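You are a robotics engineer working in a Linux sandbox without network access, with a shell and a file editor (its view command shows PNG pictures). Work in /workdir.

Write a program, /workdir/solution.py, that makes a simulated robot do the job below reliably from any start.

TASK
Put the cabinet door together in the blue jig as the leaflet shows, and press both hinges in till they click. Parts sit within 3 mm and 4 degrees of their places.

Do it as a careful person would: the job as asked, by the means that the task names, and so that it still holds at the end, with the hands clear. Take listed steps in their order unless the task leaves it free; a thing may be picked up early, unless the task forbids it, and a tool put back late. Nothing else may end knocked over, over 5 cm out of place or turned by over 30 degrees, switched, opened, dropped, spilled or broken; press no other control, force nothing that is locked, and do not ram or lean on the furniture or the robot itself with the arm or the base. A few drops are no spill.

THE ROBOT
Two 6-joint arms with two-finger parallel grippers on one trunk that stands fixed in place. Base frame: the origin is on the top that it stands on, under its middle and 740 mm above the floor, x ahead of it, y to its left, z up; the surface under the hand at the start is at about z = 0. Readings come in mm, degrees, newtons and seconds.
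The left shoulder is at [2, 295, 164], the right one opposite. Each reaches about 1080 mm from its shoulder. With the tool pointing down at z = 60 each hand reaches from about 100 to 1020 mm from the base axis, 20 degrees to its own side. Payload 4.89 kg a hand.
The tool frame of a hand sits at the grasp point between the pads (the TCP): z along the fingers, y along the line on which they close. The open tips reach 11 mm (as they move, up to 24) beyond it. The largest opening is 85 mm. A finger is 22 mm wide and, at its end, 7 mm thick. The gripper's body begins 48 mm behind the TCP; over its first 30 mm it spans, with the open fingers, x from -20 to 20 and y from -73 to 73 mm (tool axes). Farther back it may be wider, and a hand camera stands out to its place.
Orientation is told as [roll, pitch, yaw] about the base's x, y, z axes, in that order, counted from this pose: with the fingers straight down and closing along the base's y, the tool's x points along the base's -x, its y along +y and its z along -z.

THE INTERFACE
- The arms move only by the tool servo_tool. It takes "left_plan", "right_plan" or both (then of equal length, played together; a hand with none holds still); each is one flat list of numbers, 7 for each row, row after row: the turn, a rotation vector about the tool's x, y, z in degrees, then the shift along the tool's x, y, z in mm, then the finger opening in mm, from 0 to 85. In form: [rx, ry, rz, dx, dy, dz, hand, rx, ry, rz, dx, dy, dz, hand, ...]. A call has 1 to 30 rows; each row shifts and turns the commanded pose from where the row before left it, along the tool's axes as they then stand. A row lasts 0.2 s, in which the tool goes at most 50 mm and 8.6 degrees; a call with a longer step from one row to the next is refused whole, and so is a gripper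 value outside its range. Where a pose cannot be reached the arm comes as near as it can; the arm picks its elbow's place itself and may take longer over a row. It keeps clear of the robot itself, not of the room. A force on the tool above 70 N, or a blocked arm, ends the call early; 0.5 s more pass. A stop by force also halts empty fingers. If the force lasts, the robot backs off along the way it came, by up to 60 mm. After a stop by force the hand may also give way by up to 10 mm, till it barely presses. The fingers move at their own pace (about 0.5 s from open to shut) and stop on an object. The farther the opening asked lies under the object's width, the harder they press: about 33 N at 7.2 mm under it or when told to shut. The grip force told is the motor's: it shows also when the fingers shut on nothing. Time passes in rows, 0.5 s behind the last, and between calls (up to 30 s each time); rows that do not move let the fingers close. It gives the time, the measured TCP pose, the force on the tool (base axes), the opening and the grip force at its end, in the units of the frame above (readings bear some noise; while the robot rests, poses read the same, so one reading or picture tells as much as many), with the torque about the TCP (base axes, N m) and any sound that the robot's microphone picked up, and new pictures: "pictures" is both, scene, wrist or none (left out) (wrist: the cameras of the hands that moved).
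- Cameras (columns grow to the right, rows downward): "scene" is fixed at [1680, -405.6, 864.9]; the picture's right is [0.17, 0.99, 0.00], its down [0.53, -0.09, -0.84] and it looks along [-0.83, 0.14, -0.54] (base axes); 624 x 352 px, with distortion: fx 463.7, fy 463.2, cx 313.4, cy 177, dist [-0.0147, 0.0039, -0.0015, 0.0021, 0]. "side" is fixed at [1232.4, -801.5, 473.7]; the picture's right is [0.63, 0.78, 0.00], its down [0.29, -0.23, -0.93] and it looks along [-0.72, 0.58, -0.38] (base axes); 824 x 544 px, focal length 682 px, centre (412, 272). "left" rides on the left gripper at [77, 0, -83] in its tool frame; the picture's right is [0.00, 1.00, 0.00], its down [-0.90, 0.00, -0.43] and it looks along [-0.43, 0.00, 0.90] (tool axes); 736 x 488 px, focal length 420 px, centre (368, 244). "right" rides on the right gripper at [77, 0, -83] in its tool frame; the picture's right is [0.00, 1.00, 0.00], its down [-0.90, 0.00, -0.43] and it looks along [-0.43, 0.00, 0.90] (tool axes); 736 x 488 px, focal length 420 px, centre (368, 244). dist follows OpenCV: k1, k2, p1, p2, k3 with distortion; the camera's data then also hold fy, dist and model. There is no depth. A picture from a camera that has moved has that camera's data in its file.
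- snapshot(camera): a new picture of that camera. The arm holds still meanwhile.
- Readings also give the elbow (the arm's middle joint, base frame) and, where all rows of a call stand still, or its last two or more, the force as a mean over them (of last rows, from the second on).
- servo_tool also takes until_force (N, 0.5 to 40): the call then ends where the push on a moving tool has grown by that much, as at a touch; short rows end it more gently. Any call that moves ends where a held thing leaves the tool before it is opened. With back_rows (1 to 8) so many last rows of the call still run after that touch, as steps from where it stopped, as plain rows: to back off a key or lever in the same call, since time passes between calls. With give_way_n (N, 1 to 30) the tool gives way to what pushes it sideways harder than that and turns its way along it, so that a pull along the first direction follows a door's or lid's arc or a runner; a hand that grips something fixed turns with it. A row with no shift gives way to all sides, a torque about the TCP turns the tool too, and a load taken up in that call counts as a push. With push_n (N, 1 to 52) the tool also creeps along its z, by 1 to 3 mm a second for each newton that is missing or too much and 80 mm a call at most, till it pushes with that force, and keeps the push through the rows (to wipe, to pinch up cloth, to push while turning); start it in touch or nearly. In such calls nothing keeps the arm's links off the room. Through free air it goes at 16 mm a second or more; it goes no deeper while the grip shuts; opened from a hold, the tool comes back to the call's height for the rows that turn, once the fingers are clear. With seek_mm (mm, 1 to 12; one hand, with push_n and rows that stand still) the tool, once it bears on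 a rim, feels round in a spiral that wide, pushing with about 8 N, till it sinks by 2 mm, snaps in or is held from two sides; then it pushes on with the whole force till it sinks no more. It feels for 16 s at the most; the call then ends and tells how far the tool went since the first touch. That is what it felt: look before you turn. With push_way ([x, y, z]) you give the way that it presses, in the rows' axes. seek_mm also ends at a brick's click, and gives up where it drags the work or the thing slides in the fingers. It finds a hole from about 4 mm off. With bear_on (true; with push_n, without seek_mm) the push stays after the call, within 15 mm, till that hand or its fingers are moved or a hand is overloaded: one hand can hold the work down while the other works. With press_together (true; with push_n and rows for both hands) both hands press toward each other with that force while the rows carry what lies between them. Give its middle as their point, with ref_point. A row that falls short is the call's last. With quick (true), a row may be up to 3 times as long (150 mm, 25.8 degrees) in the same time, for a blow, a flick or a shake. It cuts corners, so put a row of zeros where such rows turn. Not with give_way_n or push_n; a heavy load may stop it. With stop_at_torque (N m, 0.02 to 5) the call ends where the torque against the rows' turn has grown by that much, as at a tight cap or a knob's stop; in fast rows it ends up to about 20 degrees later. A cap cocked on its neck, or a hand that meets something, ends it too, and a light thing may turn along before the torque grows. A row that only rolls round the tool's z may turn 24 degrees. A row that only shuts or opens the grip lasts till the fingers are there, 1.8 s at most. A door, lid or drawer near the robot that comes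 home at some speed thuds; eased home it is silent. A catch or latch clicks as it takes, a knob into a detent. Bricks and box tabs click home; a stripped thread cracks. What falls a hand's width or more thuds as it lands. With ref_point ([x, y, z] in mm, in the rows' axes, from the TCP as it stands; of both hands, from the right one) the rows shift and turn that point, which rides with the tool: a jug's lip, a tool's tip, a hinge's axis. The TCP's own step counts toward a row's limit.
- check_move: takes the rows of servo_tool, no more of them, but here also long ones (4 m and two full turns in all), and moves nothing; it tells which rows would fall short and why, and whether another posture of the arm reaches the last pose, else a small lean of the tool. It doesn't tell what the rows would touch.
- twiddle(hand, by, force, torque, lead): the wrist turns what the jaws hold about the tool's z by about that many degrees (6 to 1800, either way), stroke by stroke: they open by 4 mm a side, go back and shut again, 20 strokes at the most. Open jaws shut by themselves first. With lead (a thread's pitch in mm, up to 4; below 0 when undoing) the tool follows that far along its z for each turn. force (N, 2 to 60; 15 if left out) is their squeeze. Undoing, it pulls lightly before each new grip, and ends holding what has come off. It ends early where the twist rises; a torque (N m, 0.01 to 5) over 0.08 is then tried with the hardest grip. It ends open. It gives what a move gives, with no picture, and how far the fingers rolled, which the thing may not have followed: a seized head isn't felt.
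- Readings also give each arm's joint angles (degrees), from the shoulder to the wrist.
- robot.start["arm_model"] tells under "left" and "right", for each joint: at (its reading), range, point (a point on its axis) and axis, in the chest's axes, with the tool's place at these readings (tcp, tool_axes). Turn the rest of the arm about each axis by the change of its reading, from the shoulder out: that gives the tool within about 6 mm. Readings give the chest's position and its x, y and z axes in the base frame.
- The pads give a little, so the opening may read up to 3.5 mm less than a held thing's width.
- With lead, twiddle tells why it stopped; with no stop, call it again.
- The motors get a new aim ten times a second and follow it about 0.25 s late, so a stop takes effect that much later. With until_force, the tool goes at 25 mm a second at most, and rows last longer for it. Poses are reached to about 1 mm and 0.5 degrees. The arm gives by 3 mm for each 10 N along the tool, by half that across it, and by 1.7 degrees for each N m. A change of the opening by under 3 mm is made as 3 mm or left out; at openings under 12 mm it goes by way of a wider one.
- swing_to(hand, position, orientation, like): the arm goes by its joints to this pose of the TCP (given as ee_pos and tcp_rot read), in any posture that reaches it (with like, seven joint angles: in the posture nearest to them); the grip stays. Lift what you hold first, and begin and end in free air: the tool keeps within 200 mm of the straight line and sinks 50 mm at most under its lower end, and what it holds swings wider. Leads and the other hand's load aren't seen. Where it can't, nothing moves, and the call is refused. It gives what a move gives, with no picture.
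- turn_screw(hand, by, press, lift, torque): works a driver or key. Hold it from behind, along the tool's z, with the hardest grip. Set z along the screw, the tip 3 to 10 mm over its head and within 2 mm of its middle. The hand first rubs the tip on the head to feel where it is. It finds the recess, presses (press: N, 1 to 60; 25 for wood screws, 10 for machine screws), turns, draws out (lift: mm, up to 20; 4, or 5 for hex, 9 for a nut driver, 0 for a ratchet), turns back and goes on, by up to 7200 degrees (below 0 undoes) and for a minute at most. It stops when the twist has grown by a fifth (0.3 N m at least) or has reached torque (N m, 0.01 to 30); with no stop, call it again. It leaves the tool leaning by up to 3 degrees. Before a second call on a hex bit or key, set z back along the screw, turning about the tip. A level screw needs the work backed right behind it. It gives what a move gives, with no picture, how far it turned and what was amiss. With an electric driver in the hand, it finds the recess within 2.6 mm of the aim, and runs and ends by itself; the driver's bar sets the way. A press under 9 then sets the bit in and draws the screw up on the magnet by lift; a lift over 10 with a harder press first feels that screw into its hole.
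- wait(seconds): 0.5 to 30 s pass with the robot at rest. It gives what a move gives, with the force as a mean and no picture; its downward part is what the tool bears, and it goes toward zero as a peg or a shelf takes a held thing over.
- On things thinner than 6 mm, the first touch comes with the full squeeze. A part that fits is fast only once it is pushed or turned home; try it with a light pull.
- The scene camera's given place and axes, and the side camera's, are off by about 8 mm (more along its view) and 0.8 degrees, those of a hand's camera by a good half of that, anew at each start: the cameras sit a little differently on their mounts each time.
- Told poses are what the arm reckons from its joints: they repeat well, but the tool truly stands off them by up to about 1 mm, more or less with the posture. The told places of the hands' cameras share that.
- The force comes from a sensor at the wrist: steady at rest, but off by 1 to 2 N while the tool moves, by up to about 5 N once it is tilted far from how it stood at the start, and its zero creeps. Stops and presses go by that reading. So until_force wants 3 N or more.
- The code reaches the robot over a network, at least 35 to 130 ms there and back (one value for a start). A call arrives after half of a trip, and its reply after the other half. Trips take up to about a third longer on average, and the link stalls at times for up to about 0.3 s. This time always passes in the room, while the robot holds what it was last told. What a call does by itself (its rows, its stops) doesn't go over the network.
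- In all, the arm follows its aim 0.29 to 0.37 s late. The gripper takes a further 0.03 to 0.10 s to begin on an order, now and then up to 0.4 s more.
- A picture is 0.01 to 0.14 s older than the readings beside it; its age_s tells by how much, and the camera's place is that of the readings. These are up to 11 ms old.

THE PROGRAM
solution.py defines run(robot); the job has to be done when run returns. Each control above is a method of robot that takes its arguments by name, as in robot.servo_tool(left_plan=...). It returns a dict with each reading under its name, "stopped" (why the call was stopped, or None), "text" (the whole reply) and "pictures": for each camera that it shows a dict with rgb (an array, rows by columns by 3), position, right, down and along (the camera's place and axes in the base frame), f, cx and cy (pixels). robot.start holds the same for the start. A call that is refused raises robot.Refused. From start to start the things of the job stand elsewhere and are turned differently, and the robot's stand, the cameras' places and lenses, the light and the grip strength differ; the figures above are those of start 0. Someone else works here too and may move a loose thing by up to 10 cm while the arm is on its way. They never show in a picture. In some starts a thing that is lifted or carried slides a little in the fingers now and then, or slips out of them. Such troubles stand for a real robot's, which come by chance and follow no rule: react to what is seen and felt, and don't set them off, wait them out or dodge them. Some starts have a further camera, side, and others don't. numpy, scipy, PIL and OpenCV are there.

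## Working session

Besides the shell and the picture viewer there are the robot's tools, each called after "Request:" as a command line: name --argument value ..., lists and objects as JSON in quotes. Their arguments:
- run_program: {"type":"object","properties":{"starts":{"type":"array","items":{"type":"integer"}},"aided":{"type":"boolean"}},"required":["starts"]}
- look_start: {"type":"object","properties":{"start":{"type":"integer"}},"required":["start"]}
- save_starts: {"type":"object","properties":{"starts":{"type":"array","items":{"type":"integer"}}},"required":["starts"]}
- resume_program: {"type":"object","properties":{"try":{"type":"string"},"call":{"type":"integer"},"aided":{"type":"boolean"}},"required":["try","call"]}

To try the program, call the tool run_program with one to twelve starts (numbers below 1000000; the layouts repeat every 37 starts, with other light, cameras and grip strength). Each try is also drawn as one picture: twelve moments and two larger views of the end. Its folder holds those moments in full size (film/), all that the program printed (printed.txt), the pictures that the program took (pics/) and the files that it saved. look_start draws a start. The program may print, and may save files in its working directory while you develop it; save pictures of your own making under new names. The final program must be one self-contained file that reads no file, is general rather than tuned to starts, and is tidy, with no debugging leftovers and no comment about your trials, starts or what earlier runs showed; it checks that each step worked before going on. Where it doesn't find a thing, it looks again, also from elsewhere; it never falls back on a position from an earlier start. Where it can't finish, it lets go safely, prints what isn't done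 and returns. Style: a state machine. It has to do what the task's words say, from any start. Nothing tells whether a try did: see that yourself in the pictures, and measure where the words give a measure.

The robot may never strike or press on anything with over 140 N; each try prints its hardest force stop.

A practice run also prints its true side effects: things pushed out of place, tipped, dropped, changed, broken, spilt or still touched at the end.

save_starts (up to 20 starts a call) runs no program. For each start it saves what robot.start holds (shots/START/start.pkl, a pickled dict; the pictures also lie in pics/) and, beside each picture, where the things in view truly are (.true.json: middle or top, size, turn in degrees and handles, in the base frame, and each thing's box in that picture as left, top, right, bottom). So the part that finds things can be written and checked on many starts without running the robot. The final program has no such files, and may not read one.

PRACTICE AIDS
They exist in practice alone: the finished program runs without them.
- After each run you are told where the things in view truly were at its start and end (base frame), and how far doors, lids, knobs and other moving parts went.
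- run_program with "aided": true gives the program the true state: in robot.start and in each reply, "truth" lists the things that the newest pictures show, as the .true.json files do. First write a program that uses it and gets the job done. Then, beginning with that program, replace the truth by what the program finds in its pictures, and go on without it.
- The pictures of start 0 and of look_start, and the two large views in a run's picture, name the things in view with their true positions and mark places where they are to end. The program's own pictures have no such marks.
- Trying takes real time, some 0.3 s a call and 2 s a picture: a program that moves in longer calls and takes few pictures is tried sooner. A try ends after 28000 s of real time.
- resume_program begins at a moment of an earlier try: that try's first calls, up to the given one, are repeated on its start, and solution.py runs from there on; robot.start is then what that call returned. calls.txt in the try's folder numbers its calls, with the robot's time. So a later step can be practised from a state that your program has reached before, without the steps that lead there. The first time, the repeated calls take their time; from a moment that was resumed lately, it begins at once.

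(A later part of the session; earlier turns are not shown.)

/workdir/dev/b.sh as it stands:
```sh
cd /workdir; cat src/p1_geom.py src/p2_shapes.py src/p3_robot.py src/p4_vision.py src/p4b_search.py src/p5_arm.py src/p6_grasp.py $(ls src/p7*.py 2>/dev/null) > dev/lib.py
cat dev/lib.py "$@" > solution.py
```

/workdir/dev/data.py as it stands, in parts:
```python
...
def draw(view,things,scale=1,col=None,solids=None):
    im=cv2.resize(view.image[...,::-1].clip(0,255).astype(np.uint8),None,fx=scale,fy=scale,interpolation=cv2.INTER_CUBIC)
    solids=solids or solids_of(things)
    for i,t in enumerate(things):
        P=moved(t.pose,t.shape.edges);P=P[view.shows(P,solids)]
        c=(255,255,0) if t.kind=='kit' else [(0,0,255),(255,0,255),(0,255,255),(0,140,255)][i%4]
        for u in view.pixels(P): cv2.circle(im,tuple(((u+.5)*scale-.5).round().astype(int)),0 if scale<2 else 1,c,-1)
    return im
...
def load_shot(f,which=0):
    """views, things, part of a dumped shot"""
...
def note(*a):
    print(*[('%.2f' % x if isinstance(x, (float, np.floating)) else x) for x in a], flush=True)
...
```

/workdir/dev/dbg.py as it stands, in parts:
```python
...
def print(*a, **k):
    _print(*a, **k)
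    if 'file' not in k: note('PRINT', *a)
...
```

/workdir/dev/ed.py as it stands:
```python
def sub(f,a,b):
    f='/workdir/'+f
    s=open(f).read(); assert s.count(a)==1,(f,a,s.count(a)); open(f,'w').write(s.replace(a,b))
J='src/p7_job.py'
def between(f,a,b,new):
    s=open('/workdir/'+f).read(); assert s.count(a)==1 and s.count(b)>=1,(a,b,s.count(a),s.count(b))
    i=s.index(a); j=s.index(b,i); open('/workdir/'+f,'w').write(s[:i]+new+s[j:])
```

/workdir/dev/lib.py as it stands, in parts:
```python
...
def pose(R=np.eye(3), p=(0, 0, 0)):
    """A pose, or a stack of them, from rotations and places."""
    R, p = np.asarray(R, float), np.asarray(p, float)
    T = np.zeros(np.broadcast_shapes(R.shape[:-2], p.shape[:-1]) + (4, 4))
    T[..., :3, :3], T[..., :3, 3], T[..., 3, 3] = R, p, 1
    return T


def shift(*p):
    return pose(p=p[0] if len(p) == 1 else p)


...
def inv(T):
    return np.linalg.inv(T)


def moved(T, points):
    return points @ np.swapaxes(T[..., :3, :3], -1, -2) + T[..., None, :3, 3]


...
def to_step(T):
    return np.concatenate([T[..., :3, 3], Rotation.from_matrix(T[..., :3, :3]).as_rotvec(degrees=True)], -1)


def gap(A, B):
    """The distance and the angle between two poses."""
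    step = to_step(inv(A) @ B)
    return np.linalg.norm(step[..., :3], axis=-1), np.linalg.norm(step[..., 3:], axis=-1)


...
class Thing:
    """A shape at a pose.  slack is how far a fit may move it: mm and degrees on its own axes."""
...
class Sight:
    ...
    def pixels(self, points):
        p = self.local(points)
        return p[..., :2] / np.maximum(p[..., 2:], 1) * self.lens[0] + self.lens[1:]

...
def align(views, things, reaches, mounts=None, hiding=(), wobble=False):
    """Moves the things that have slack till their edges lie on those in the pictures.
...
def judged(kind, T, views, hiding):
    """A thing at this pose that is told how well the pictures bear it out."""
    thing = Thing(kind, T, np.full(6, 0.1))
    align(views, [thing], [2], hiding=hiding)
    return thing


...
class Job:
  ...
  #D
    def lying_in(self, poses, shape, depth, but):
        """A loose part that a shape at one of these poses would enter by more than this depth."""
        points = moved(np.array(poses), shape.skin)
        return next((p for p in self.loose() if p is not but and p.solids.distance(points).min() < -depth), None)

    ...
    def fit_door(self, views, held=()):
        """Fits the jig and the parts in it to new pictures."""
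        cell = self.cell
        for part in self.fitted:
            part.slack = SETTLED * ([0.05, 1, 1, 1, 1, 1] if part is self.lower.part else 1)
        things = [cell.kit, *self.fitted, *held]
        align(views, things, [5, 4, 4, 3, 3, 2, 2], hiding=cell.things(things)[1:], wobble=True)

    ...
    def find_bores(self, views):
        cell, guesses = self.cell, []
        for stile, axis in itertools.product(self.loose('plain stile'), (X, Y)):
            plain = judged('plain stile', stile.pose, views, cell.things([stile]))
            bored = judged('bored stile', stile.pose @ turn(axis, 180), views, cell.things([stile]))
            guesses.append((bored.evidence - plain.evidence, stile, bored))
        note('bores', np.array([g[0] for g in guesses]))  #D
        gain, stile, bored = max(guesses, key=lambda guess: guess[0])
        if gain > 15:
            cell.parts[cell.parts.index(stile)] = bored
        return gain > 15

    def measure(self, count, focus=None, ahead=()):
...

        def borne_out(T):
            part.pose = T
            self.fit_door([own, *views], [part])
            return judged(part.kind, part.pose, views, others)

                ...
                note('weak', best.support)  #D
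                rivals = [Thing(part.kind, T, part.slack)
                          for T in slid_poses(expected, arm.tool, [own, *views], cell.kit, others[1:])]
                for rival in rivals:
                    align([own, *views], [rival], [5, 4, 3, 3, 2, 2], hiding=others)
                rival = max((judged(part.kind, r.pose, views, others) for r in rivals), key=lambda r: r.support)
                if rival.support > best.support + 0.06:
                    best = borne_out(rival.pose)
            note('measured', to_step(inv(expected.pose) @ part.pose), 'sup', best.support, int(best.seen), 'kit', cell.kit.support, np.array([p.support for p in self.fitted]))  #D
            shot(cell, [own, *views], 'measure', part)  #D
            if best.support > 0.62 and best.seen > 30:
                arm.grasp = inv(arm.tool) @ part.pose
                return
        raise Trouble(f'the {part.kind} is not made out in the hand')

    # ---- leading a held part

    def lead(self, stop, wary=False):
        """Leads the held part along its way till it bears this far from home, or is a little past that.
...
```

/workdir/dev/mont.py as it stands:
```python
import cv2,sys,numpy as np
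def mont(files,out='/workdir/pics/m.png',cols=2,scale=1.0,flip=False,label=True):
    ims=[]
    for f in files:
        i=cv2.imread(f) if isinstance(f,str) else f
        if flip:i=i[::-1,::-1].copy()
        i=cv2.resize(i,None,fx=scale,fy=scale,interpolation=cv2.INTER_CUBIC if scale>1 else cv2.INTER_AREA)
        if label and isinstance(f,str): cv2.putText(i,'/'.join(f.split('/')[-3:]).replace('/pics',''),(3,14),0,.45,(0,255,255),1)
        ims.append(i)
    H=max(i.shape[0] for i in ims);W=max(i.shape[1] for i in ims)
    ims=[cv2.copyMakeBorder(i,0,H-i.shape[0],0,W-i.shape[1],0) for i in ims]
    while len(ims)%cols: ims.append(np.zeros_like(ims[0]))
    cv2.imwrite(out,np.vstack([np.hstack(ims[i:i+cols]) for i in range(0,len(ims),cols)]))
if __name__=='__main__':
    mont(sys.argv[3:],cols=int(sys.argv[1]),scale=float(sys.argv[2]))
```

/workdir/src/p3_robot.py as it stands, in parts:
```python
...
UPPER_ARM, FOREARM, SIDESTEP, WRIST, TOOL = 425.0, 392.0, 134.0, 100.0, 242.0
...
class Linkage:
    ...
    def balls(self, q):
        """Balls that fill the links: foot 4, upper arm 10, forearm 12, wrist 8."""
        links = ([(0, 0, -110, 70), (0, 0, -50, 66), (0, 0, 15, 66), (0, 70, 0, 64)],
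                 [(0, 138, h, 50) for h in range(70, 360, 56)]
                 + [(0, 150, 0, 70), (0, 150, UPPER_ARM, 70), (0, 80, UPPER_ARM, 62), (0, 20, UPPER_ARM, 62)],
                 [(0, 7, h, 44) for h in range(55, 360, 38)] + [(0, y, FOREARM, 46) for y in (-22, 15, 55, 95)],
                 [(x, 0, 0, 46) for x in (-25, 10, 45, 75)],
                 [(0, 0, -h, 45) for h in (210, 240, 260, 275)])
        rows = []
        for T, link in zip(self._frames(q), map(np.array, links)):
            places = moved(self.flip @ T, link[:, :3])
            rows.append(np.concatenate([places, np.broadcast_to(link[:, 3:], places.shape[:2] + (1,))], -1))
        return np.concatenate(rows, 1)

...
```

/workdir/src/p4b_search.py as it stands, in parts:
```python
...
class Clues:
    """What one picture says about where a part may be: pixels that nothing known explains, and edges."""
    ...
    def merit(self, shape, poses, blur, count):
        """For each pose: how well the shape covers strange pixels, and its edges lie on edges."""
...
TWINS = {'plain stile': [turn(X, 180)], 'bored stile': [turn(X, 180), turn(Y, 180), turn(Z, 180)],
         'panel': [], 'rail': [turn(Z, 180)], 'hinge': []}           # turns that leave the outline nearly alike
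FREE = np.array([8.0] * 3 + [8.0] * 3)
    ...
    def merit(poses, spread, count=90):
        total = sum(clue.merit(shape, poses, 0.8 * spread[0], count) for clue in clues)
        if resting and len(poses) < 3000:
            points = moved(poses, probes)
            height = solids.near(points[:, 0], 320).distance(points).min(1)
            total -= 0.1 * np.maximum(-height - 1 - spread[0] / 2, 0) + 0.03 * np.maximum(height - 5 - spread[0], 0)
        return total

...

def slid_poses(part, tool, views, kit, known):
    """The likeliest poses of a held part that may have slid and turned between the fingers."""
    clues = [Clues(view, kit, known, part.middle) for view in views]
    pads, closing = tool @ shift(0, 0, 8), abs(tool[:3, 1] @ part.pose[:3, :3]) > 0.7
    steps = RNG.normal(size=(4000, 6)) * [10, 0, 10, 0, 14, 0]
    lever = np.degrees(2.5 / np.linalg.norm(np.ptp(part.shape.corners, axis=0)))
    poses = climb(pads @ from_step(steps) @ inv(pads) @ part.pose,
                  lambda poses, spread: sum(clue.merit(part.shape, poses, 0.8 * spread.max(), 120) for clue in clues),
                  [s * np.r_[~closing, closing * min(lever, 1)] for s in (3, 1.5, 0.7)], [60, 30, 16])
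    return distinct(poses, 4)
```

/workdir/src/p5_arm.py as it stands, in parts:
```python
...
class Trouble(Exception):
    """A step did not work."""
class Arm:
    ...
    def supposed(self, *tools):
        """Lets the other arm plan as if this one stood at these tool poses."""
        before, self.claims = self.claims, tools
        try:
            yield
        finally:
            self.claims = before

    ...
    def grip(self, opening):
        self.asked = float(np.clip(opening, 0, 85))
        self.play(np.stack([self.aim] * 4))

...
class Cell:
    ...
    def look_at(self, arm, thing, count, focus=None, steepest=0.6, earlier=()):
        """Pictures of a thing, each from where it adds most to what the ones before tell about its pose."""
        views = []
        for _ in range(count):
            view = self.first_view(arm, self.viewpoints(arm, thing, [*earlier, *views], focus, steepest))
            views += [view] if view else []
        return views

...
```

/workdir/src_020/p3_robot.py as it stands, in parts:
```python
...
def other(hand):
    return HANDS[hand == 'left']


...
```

```bash
cd /workdir; grep -v "hardest" runs/022_start13/printed.txt | awk '/STATE insert 255/{f=1} /STATE release 341/{f=0} f' | cut -c1-130 | grep -v "^   #" | head -66
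```

```text
STATE insert 255.90 82
steered [ -0.08  -0.95 105.79  -0.12  -0.2    0.02]
lead [ -0.08  -0.81 104.09  -0.12  -0.2    0.02] [-0.49 -0.35 -0.3 ] [ 0.05 -0.06  0.01] 0.00
lead [ -0.29  -0.74 102.49  -0.12  -0.2    0.02] [-0.14 -0.14 -0.2 ] [ 0.01 -0.04  0.01] -0.02
lead [ -0.29  -0.74 101.29  -0.12  -0.2    0.02] [-0.28 -0.42 -0.3 ] [ 0.04 -0.06  0.02] -0.02
lead [-0.08 -0.66 99.69 -0.12 -0.2   0.02] [-0.57 -0.42 -0.1 ] [ 0.05 -0.09  0.01] -0.02
lead [-0.15 -0.59 97.69 -0.12 -0.2   0.02] [-0.14  0.28 -0.3 ] [-0.06 -0.03  0.03] -0.01
lead [-0.15 -0.59 96.79 -0.12 -0.2   0.02] [-0.21  0.07 -0.2 ] [-0.04 -0.04  0.03] -0.01
lead [-0.18 -0.56 94.99 -0.02 -0.1   0.02] [ 0.57 -0.28  0.9 ] [0.04 0.01 0.01] -0.06
lead [ 0.22 -0.53 94.08  0.08  0.    0.02] [2.05 0.07 2.6 ] [-0.04  0.13  0.03] -0.15
lead [ 1.   -0.6  93.48  0.08  0.    0.02] [2.19 0.07 3.1 ] [-0.04  0.21  0.03] -0.08
lead [ 1.   -0.31 91.88  0.08  0.    0.12] [ 4.52 -0.43  3.9 ] [0.03 0.24 0.04] -0.37
lead [ 1.67 -0.53 89.98  0.08  0.1   0.02] [ 3.04 -0.22  3.3 ] [0.02 0.28 0.02] -0.13
lead [ 3.81 -0.2  79.09  0.18 -0.4   0.12] [ 4.38 -0.14  1.8 ] [-0.02  0.02  0.07] -0.57
lead [ 1.99 -0.45 78.58  0.08  0.    0.02] [-0.42 -0.28 -0.4 ] [ 0.03 -0.06 -0.01] 0.00
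lead [ 2.63  0.05 73.38  0.08  0.    0.02] [-0.35  0.07 -0.3 ] [-0.01 -0.06  0.02] -0.01
lead [ 2.36 -0.15 70.98  0.08  0.2   0.12] [ 0.92 -0.78  0.9 ] [0.06 0.13 0.06] 0.00
again the plain stile does not go home
STATE line_up 285.30 106
weak 0.26
measured [-3.1  -0.08  0.73  0.32  9.68 -0.12] sup 0.87 613 kit 0.84 []
gate [  1.51  -3.09 105.78  -0.11  -0.31  -0.06]
measured [ 0.18  0.16 -0.1  -0.05  0.04  0.03] sup 0.93 605 kit 0.86 []
gate [  0.54  -0.97 105.98  -0.16  -0.27  -0.03]
STATE insert 305.80 118
steered [ -0.31  -1.54 106.68  -0.16  -0.27  -0.03]
lead [ -0.17  -1.54 104.98  -0.16  -0.27  -0.03] [-0.57 -0.28  0.3 ] [ 0.02 -0.09  0.01] -0.02
lead [  0.04  -1.61 103.38  -0.16  -0.27  -0.03] [-0.64 -0.78  0.2 ] [ 0.11 -0.1   0.03] -0.02
lead [  0.04  -1.61 102.78  -0.16  -0.27  -0.03] [-0.85 -0.71  0.6 ] [ 0.08 -0.12  0.03] -0.02
lead [ -0.52  -0.9  100.68  -0.16  -0.27  -0.03] [-0.57 -0.28  0.6 ] [ 0.04 -0.09  0.03] -0.03
lead [-0.24 -0.9  98.78 -0.16 -0.27 -0.03] [-0.78 -0.35  0.4 ] [ 0.04 -0.13  0.03] -0.03
lead [-0.87 -1.25 97.58 -0.16 -0.27 -0.03] [-0.64 -0.35  0.4 ] [ 0.04 -0.11  0.01] -0.03
lead [-1.01 -1.39 95.98 -0.16 -0.27 -0.03] [-0.5  -0.35  0.4 ] [ 0.04 -0.08  0.02] -0.02
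lead [-1.01 -1.25 94.18 -0.16 -0.27 -0.03] [-0.5  -0.21  0.4 ] [ 0.04 -0.07  0.02] -0.01
lead [-0.79 -1.53 92.87 -0.16 -0.07 -0.03] [ 0.14 -0.85  1.6 ] [ 0.12 -0.05  0.03] -0.11
lead [-0.57 -1.12 91.77  0.04 -0.07  0.01] [-0.57 -0.57  0.8 ] [ 0.08 -0.11  0.04] -0.06
lead [-0.42 -1.16 89.48  0.14 -0.37 -0.08] [-0.85 -0.71  0.6 ] [ 0.1  -0.13  0.04] -0.03
lead [-0.06 -1.07 65.08  0.14 -0.37 -0.08] [-0.85 -0.28  0.7 ] [ 0.03 -0.11  0.03] -0.02
lead [ 0.45 -0.84 39.88  0.14 -0.37 -0.08] [-0.78 -0.21  0.8 ] [ 0.03 -0.08  0.03] -0.00
lead [ 0.1  -0.62 30.38  0.14 -0.37 -0.08] [-0.5  -0.21  0.8 ] [ 0.02 -0.06  0.01] -0.02
lead [-0.04 -0.47 29.38  0.14 -0.37 -0.08] [-0.28 -0.28  0.2 ] [ 0.03 -0.04  0.03] -0.01
lead [ 0.1  -0.47 27.68  0.14 -0.37 -0.08] [-0.5 -0.5  1.4] [ 0.06 -0.07  0.03] -0.04
lead [ 0.17 -0.54 25.98  0.14 -0.37 -0.08] [-0.5  -0.35  0.6 ] [ 0.03 -0.07  0.03] -0.02
lead [ 0.14 -0.23 24.38  0.24 -0.27 -0.06] [-0.78  0.78  1.2 ] [ 0.11 -0.08  0.01] -0.00
lead [ 0.45 -0.25 23.78  0.14 -0.37  0.02] [-0.42  0.57  0.9 ] [ 0.02 -0.06 -0.  ] -0.03
lead [ 0.38 -0.04 22.08  0.14 -0.37  0.02] [-1.41 -0.    0.7 ] [ 0.01 -0.15  0.03] 0.02
lead [-0.25 -0.01 20.38  0.24 -0.37 -0.06] [0.28 1.13 0.6 ] [ 0.12 -0.05  0.03] -0.10
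lead [-0.18 -0.03 18.68  0.14 -0.37  0.02] [-0.71 -0.14  1.3 ] [ 0.15 -0.11  0.07] -0.04
lead [ 0.53 -0.03  3.28  0.14 -0.37 -0.08] [-1.13 -0.57  0.6 ] [ 0.06 -0.16  0.04] -0.03
lead [ 0.6   0.05  2.78  0.14 -0.37 -0.08] [-1.06 -0.07  0.7 ] [ 0.01 -0.13  0.02] -0.01
lead [ 0.39 -0.02  1.28  0.14 -0.37  0.02] [-1.41 -0.42  0.8 ] [ 0.06 -0.11  0.05] 0.06
lead [-0.02  0.1   0.47  0.33 -0.17 -0.04] [-1.91  3.18  2.3 ] [ 0.08 -0.    0.04] 0.20
lead [-0.12  0.05  0.17  0.14 -0.07  0.02] [0.21 1.34 4.6 ] [-0.01  0.07  0.05] -0.06
```

```bash
cd /workdir/dev; cat > t3.py <<'E'
from data import *
for run,n in [('022_start13',5),('022_start13',6),('022_start13',8),('022_start26',4),('022_start26',5)]:
    f=glob.glob(f'/workdir/runs/{run}/d{n:02d}_*.pkl')[0];V,T,P=load_shot(f)
    oth=[t for t in T if t.kind!=P.kind];K=T[0].pose;print(f,to_step(inv(K)@P.pose)[:3],[v.wobble[:3] for v in V])
    for dx in (-4,-2,0,2,4):
        p=Thing(P.kind,shift(K[:3,0]*dx)@P.pose,np.array([6,1.5,6,2,5,2.]))
        align(V,[p],[5,4,3,3,2,2],hiding=oth)
        print('   ',dx,to_step(inv(K)@p.pose)[:3],'%.3f %.0f'%(p.support,p.evidence))
    if n==6: 
        ims=[]
        for v in V[1:]:
            for s in (-1,1):
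                u=v.pixels(moved(P.pose,np.array([[s*150,0,0.]])))[0];im=draw(v,oth+[P],4);im=cv2.copyMakeBorder(im,400,400,400,400,0)
                x,y=(np.clip(u,0,[736,488])*4).astype(int);ims.append(im[y+50:y+750,x+50:x+750])
        cv2.imwrite('/tmp/a.jpg',np.vstack([np.hstack(ims[:2]),np.hstack(ims[2:])]))
E
python t3.py
```

```text
/workdir/runs/022_start13/d05_measure.pkl [  1.68  14.7  181.81] [array([ 0.1 ,  0.02, -0.09]), array([ 0.45, -0.43, -0.37])]
    -4 [ -2.01  14.65 181.81] 0.982 226
    -2 [ -0.67  14.65 181.83] 0.962 215
    0 [  1.82  14.68 181.84] 0.952 210
    2 [  3.97  14.69 181.86] 0.968 220
    4 [  5.19  14.7  181.86] 0.947 210
/workdir/runs/022_start13/d06_measure.pkl [ -0.89  36.42 158.79] [array([ 0.16,  0.08, -0.17]), array([ 0.43, -0.31, -0.44]), array([ 0.38, -0.54, -0.35])]
    -4 [ -4.46  36.46 158.75] 0.954 374
    -2 [ -2.54  36.43 158.77] 0.967 390
    0 [ -0.86  36.43 158.78] 0.922 341
    2 [ -2.53  36.44 158.77] 0.940 361
    4 [ -2.54  36.43 158.78] 0.969 393
/workdir/runs/022_start13/d08_measure.pkl [  1.53  37.12 158.18] [array([-0.07,  0.07, -0.12]), array([ 0.08, -0.67, -0.46]), array([ 0.39, -0.27, -0.04])]
    -4 [ -2.    37.07 158.17] 0.904 354
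    -2 [ -0.76  37.06 158.19] 0.924 377
    0 [  1.53  37.06 158.21] 0.951 409
    2 [  3.59  37.06 158.23] 0.925 375
    4 [  4.54  37.06 158.23] 0.916 364
/workdir/runs/022_start26/d04_measure.pkl [ -0.44  15.77 181.36] [array([-0.39,  0.04, -0.07]), array([ 0.33,  0.37, -0.05])]
    -4 [ -4.83  15.75 181.33] 0.871 122
    -2 [ -1.61  15.72 181.38] 0.862 119
    0 [ -0.3   15.72 181.3 ] 0.972 169
    2 [  1.96  15.7  181.4 ] 0.847 114
    4 [  3.91  15.69 181.41] 0.878 130
/workdir/runs/022_start26/d05_measure.pkl [ -0.58  37.35 158.43] [array([-0.18,  0.07, -0.15]), array([0.3 , 0.45, 0.08]), array([-0.2 ,  0.23,  0.12])]
    -4 [ -4.1   37.3  158.42] 0.898 304
    -2 [ -0.66  37.27 158.42] 0.921 330
    0 [ -0.61  37.27 158.43] 0.922 330
    2 [ -0.54  37.27 158.43] 0.922 331
    4 [  3.2   37.26 158.44] 0.876 286
```

View /tmp/a.jpg

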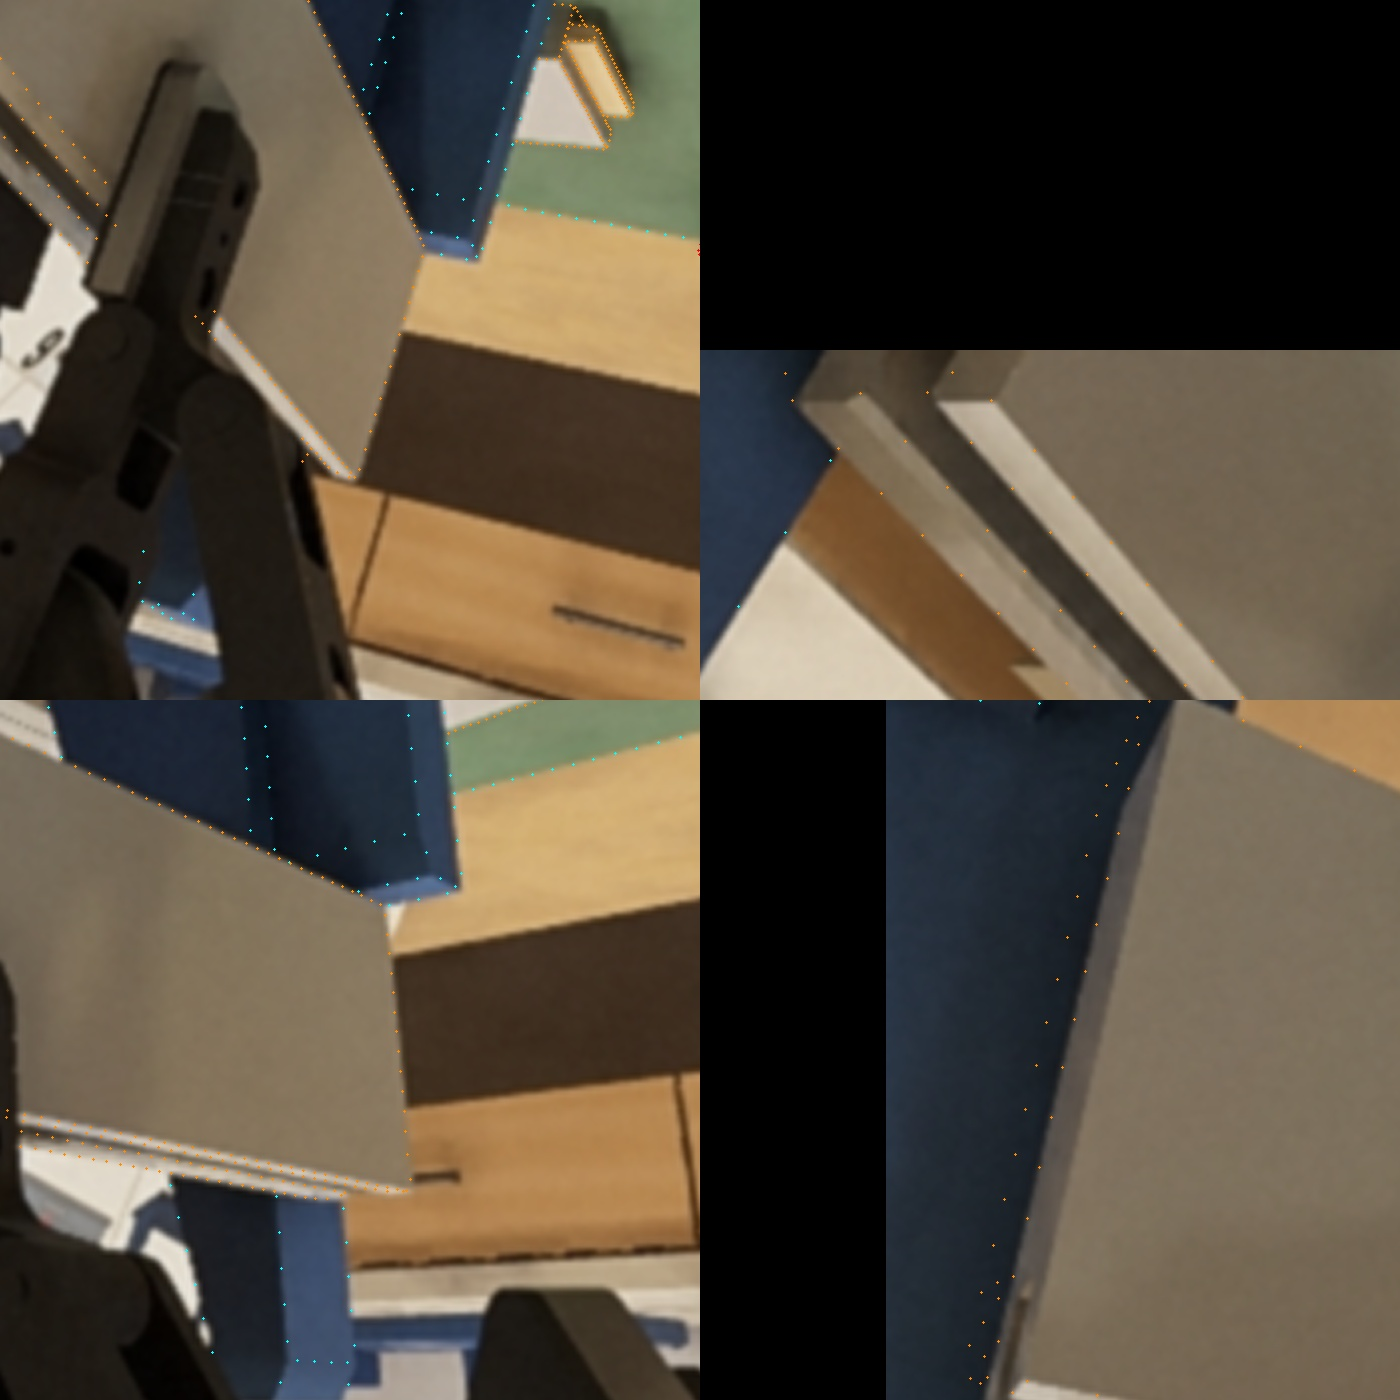

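```bash
cd /workdir/dev; grep -h "leant" ../runs/022_start3/printed.txt | cut -c1-400 | head -2; python - <<'E'
from ed import *
# forearm
F='src/p3_robot.py'
sub(F,"[(0, 7, h, 44) for h in range(55, 360, 38)] + [(0, y, FOREARM, 46) for y in (-22, 15, 55, 95)],",
      "[(0, 7, h, 44) for h in range(55, 360, 38)] + [(0, -22, FOREARM, 48)]\n                 + [(0, y, FOREARM, 62) for y in (15, 55, 95)],")
sub(F,"foot 4, upper arm 10, forearm 12, wrist 8","foot 4, upper arm 10, forearm 13, wrist 8")
# multi-start
F='src/p4b_search.py'
sub(F,'''def slid_poses(''','''def likeliest(part, poses, views, hiding):
    """Of the part's fits that begin at these poses, the pose that the pictures bear out best."""
    rivals = [Thing(part.kind, T, part.slack) for T in poses]
    for rival in rivals:
        align(views, [rival], [5, 4, 3, 3, 2, 2], hiding=hiding)
    return max(rivals, key=lambda rival: rival.evidence - 1.5 * gap(rival.pose, part.pose)[0]).pose


def slid_poses(''')
between(J,"        def borne_out(T):","            note('measured'",'''        shifts = shift(np.vstack([np.zeros(3)] + [d * np.delete(np.eye(3), self.grip.axis, 0) for d in (-4, -2, 2, 4)]))
        for count in (count, 1, 2):
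            with arm.supposed(arm.tool, *ahead):
                views += cell.look_at(self.watcher, part, count, focus, 0.1, views)
            self.fit_door([own, *views], [part])
            if judged(part.kind, part.pose, views, others).support < 0.8:
                note('weak')  #D
                slid = slid_poses(expected, arm.tool, [own, *views], cell.kit, others[1:])
                part.pose = likeliest(part, [part.pose, *slid], [own, *views], others)
            before = part.pose  #D
            part.pose = likeliest(part, part.pose @ shifts, [own, *views], others)
            note('jitter', to_step(inv(before) @ part.pose))  #D
            self.fit_door([own, *views], [part])
            best = judged(part.kind, part.pose, views, others)
''')
sub(J,"np.array([p.support for p in self.fitted]))  #D","np.array([p.support for p in self.fitted]), np.array([int(p.seen) for p in self.fitted]))  #D")
sub(J,"""            if best.support > 0.62 and best.seen > 30:
                arm.grasp = inv(arm.tool) @ part.pose
                return
        raise Trouble(f'the {part.kind} is not made out in the hand')
""","""            if best.support > 0.62 and best.seen > 30:
                break
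        else:
            raise Trouble(f'the {part.kind} is not made out in the hand')
        arm.grasp = inv(arm.tool) @ part.pose
        if any(other.seen > 120 and other.support < 0.4 for other in self.fitted):
            raise Trouble('a part of the door has left its place')
""")
sub(J,"""        things = [cell.kit, *self.fitted, *held]
""","""        if self.upper.part:
            stile = self.upper.part
            slid = likeliest(stile, stile.pose @ shift(np.outer(range(-9, 10, 3), X)), views, cell.things([stile]))
            self.move_top(slid @ inv(stile.pose))
        things = [cell.kit, *self.fitted, *held]
""")
sub(J,"""    def lying_in(self""","""    def move_top(self, change):
        \"\"\"Notes that the bored stile has moved, and the hinges with it.\"\"\"
        for place in (self.upper, *self.hinges):
            if place.part:
                place.part.pose = change @ place.part.pose

    def lying_in(self""")
# bores
sub(J,"""        gain, stile, bored = max(guesses, key=lambda guess: guess[0])
        if gain > 15:
            cell.parts[cell.parts.index(stile)] = bored
        return gain > 15
""","""        (second, *_), (gain, stile, bored) = sorted(guesses, key=lambda guess: guess[0])[-2:]
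        if gain > second + 20:
            cell.parts[cell.parts.index(stile)] = bored
        return gain > second + 20
""")
E
sh b.sh dev/dbg.py; cat > t8.py <<'E'
from data import *
for run in ['022_start%d'%s for s in (0,1,3,6,8,13,23,26)]:
    for f in sorted(glob.glob(f'/workdir/runs/{run}/d*_locate.pkl')):
        V,T,P=load_shot(f)
        if not TWINS[P.kind]: continue
        oth=[t for t in T if t.kind!=P.kind or gap(t.pose,P.pose)[0]>25];out=[]
        clues=[Clues(v,oth[0],oth[1:],P.middle) for v in V]
        for tw in [np.eye(4)]+TWINS[P.kind]:
            p=Thing(P.kind,P.pose@tw,FREE);align(V,[p],[5,4,4,3,3,2,2],hiding=oth)
            m=max(sum(c.merit(p.shape,p.pose[None],.8,600) for c in clues)[0],0)**.5*p.support
            out.append('%.2f %.2f %4.0f'%(m,p.support,p.evidence))
        print(run[4:],f[-14:-11],'%-12s'%P.kind,' | '.join(out))
E
python t8.py
```

```text
   # 357 ['the right forearm leant on something, up to 19 N'] {'the right forearm leant on something, up to 19 N': ''}
   # 359 ['the right forearm leant on something, up to 29 N'] {'the right forearm leant on something, up to 29 N': ''}
start0 d02 plain stile  1.64 0.95  461 | 1.52 0.99  189
start0 d06 rail         1.60 0.94  284 | 1.00 0.61   10
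start0 d11 rail         1.63 0.96  292 | 0.99 0.63   20
start0 d15 rail         0.99 0.86  228 | 0.62 0.61   12
start0 d23 bored stile  1.49 0.98  270 | 0.48 0.34 -396 | 0.47 0.34 -424 | 1.33 0.87  161
start1 d02 plain stile  1.50 0.94  444 | 1.25 0.96  126
start1 d06 rail         1.54 0.89  222 | 1.01 0.64   27
start1 d10 rail         1.46 0.89  213 | 1.04 0.60   -3
start1 d14 rail         0.97 0.87  211 | 0.67 0.64   31
start1 d23 bored stile  1.29 0.99  238 | 0.43 0.34 -407 | 0.50 0.39 -320 | 0.87 0.69   60
start3 d02 plain stile  1.53 0.93  410 | 1.28 0.91  105
start3 d06 rail         1.60 0.93  269 | 0.99 0.61    8
start3 d10 rail         1.71 0.96  248 | 1.07 0.64   24
start3 d14 rail         1.03 0.92  208 | 0.64 0.60   -1
start3 d23 bored stile  1.25 0.89  151 | 0.33 0.24 -433 | 0.38 0.28 -396 | 0.80 0.59   -6
start6 d02 plain stile  1.41 0.94  353 | 1.21 0.93  100
start6 d06 rail         1.64 0.96  285 | 1.04 0.65   37
start6 d10 rail         1.60 0.92  248 | 0.96 0.59   -9
start6 d19 bored stile  1.50 0.98  207 | 0.37 0.25 -556 | 0.41 0.28 -503 | 0.96 0.65   29
start8 d02 plain stile  1.50 0.97  182 | 0.90 0.54  -57
start8 d07 rail         1.35 0.90  201 | 0.84 0.55  -35
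start8 d13 rail         1.61 0.96  310 | 0.96 0.60   -2
start8 d45 rail         1.70 0.95  283 | 1.11 0.69   65
start8 d49 rail         1.61 0.94  281 | 1.01 0.63   23
start8 d58 bored stile  1.36 0.95  204 | 0.42 0.30 -391 | 0.46 0.35 -346 | 0.86 0.62   12
start13 d02 rail         1.52 0.88  242 | 0.99 0.60   -3
start13 d04 plain stile  1.41 0.91  393 | 1.18 0.96  145
start13 d10 rail         1.33 0.79  133 | 1.02 0.61    8
start13 d14 rail         1.54 0.92  254 | 1.05 0.65   36
start13 d22 bored stile  1.33 0.94  193 | 0.32 0.24 -521 | 0.40 0.29 -443 | 0.80 0.59   -8
start23 d02 plain stile  1.27 0.93  143 | 1.41 0.88  291
start23 d09 plain stile  1.53 0.88  392 | 1.47 0.92  155
start23 d13 rail         1.18 0.80  158 | 0.72 0.52  -63
start23 d17 rail         1.54 0.86  216 | 0.98 0.58  -13
start23 d26 bored stile  1.12 0.90  196 | 0.37 0.32 -383 | 0.43 0.35 -351 | 0.82 0.67   44
start26 d03 plain stile  1.58 0.95  404 | 1.38 0.92  104
start26 d10 plain stile  1.70 0.96  461 | 1.30 0.92  119
start26 d16 rail         1.30 0.80  147 | 0.96 0.57  -24
start26 d20 rail         1.55 0.90  222 | 1.10 0.67   47
start26 d22 rail         1.61 0.93  276 | 0.97 0.60    2
start26 d31 bored stile  1.28 0.95  175 | 0.42 0.33 -275 | 0.45 0.36 -250 | 0.81 0.63   13
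```

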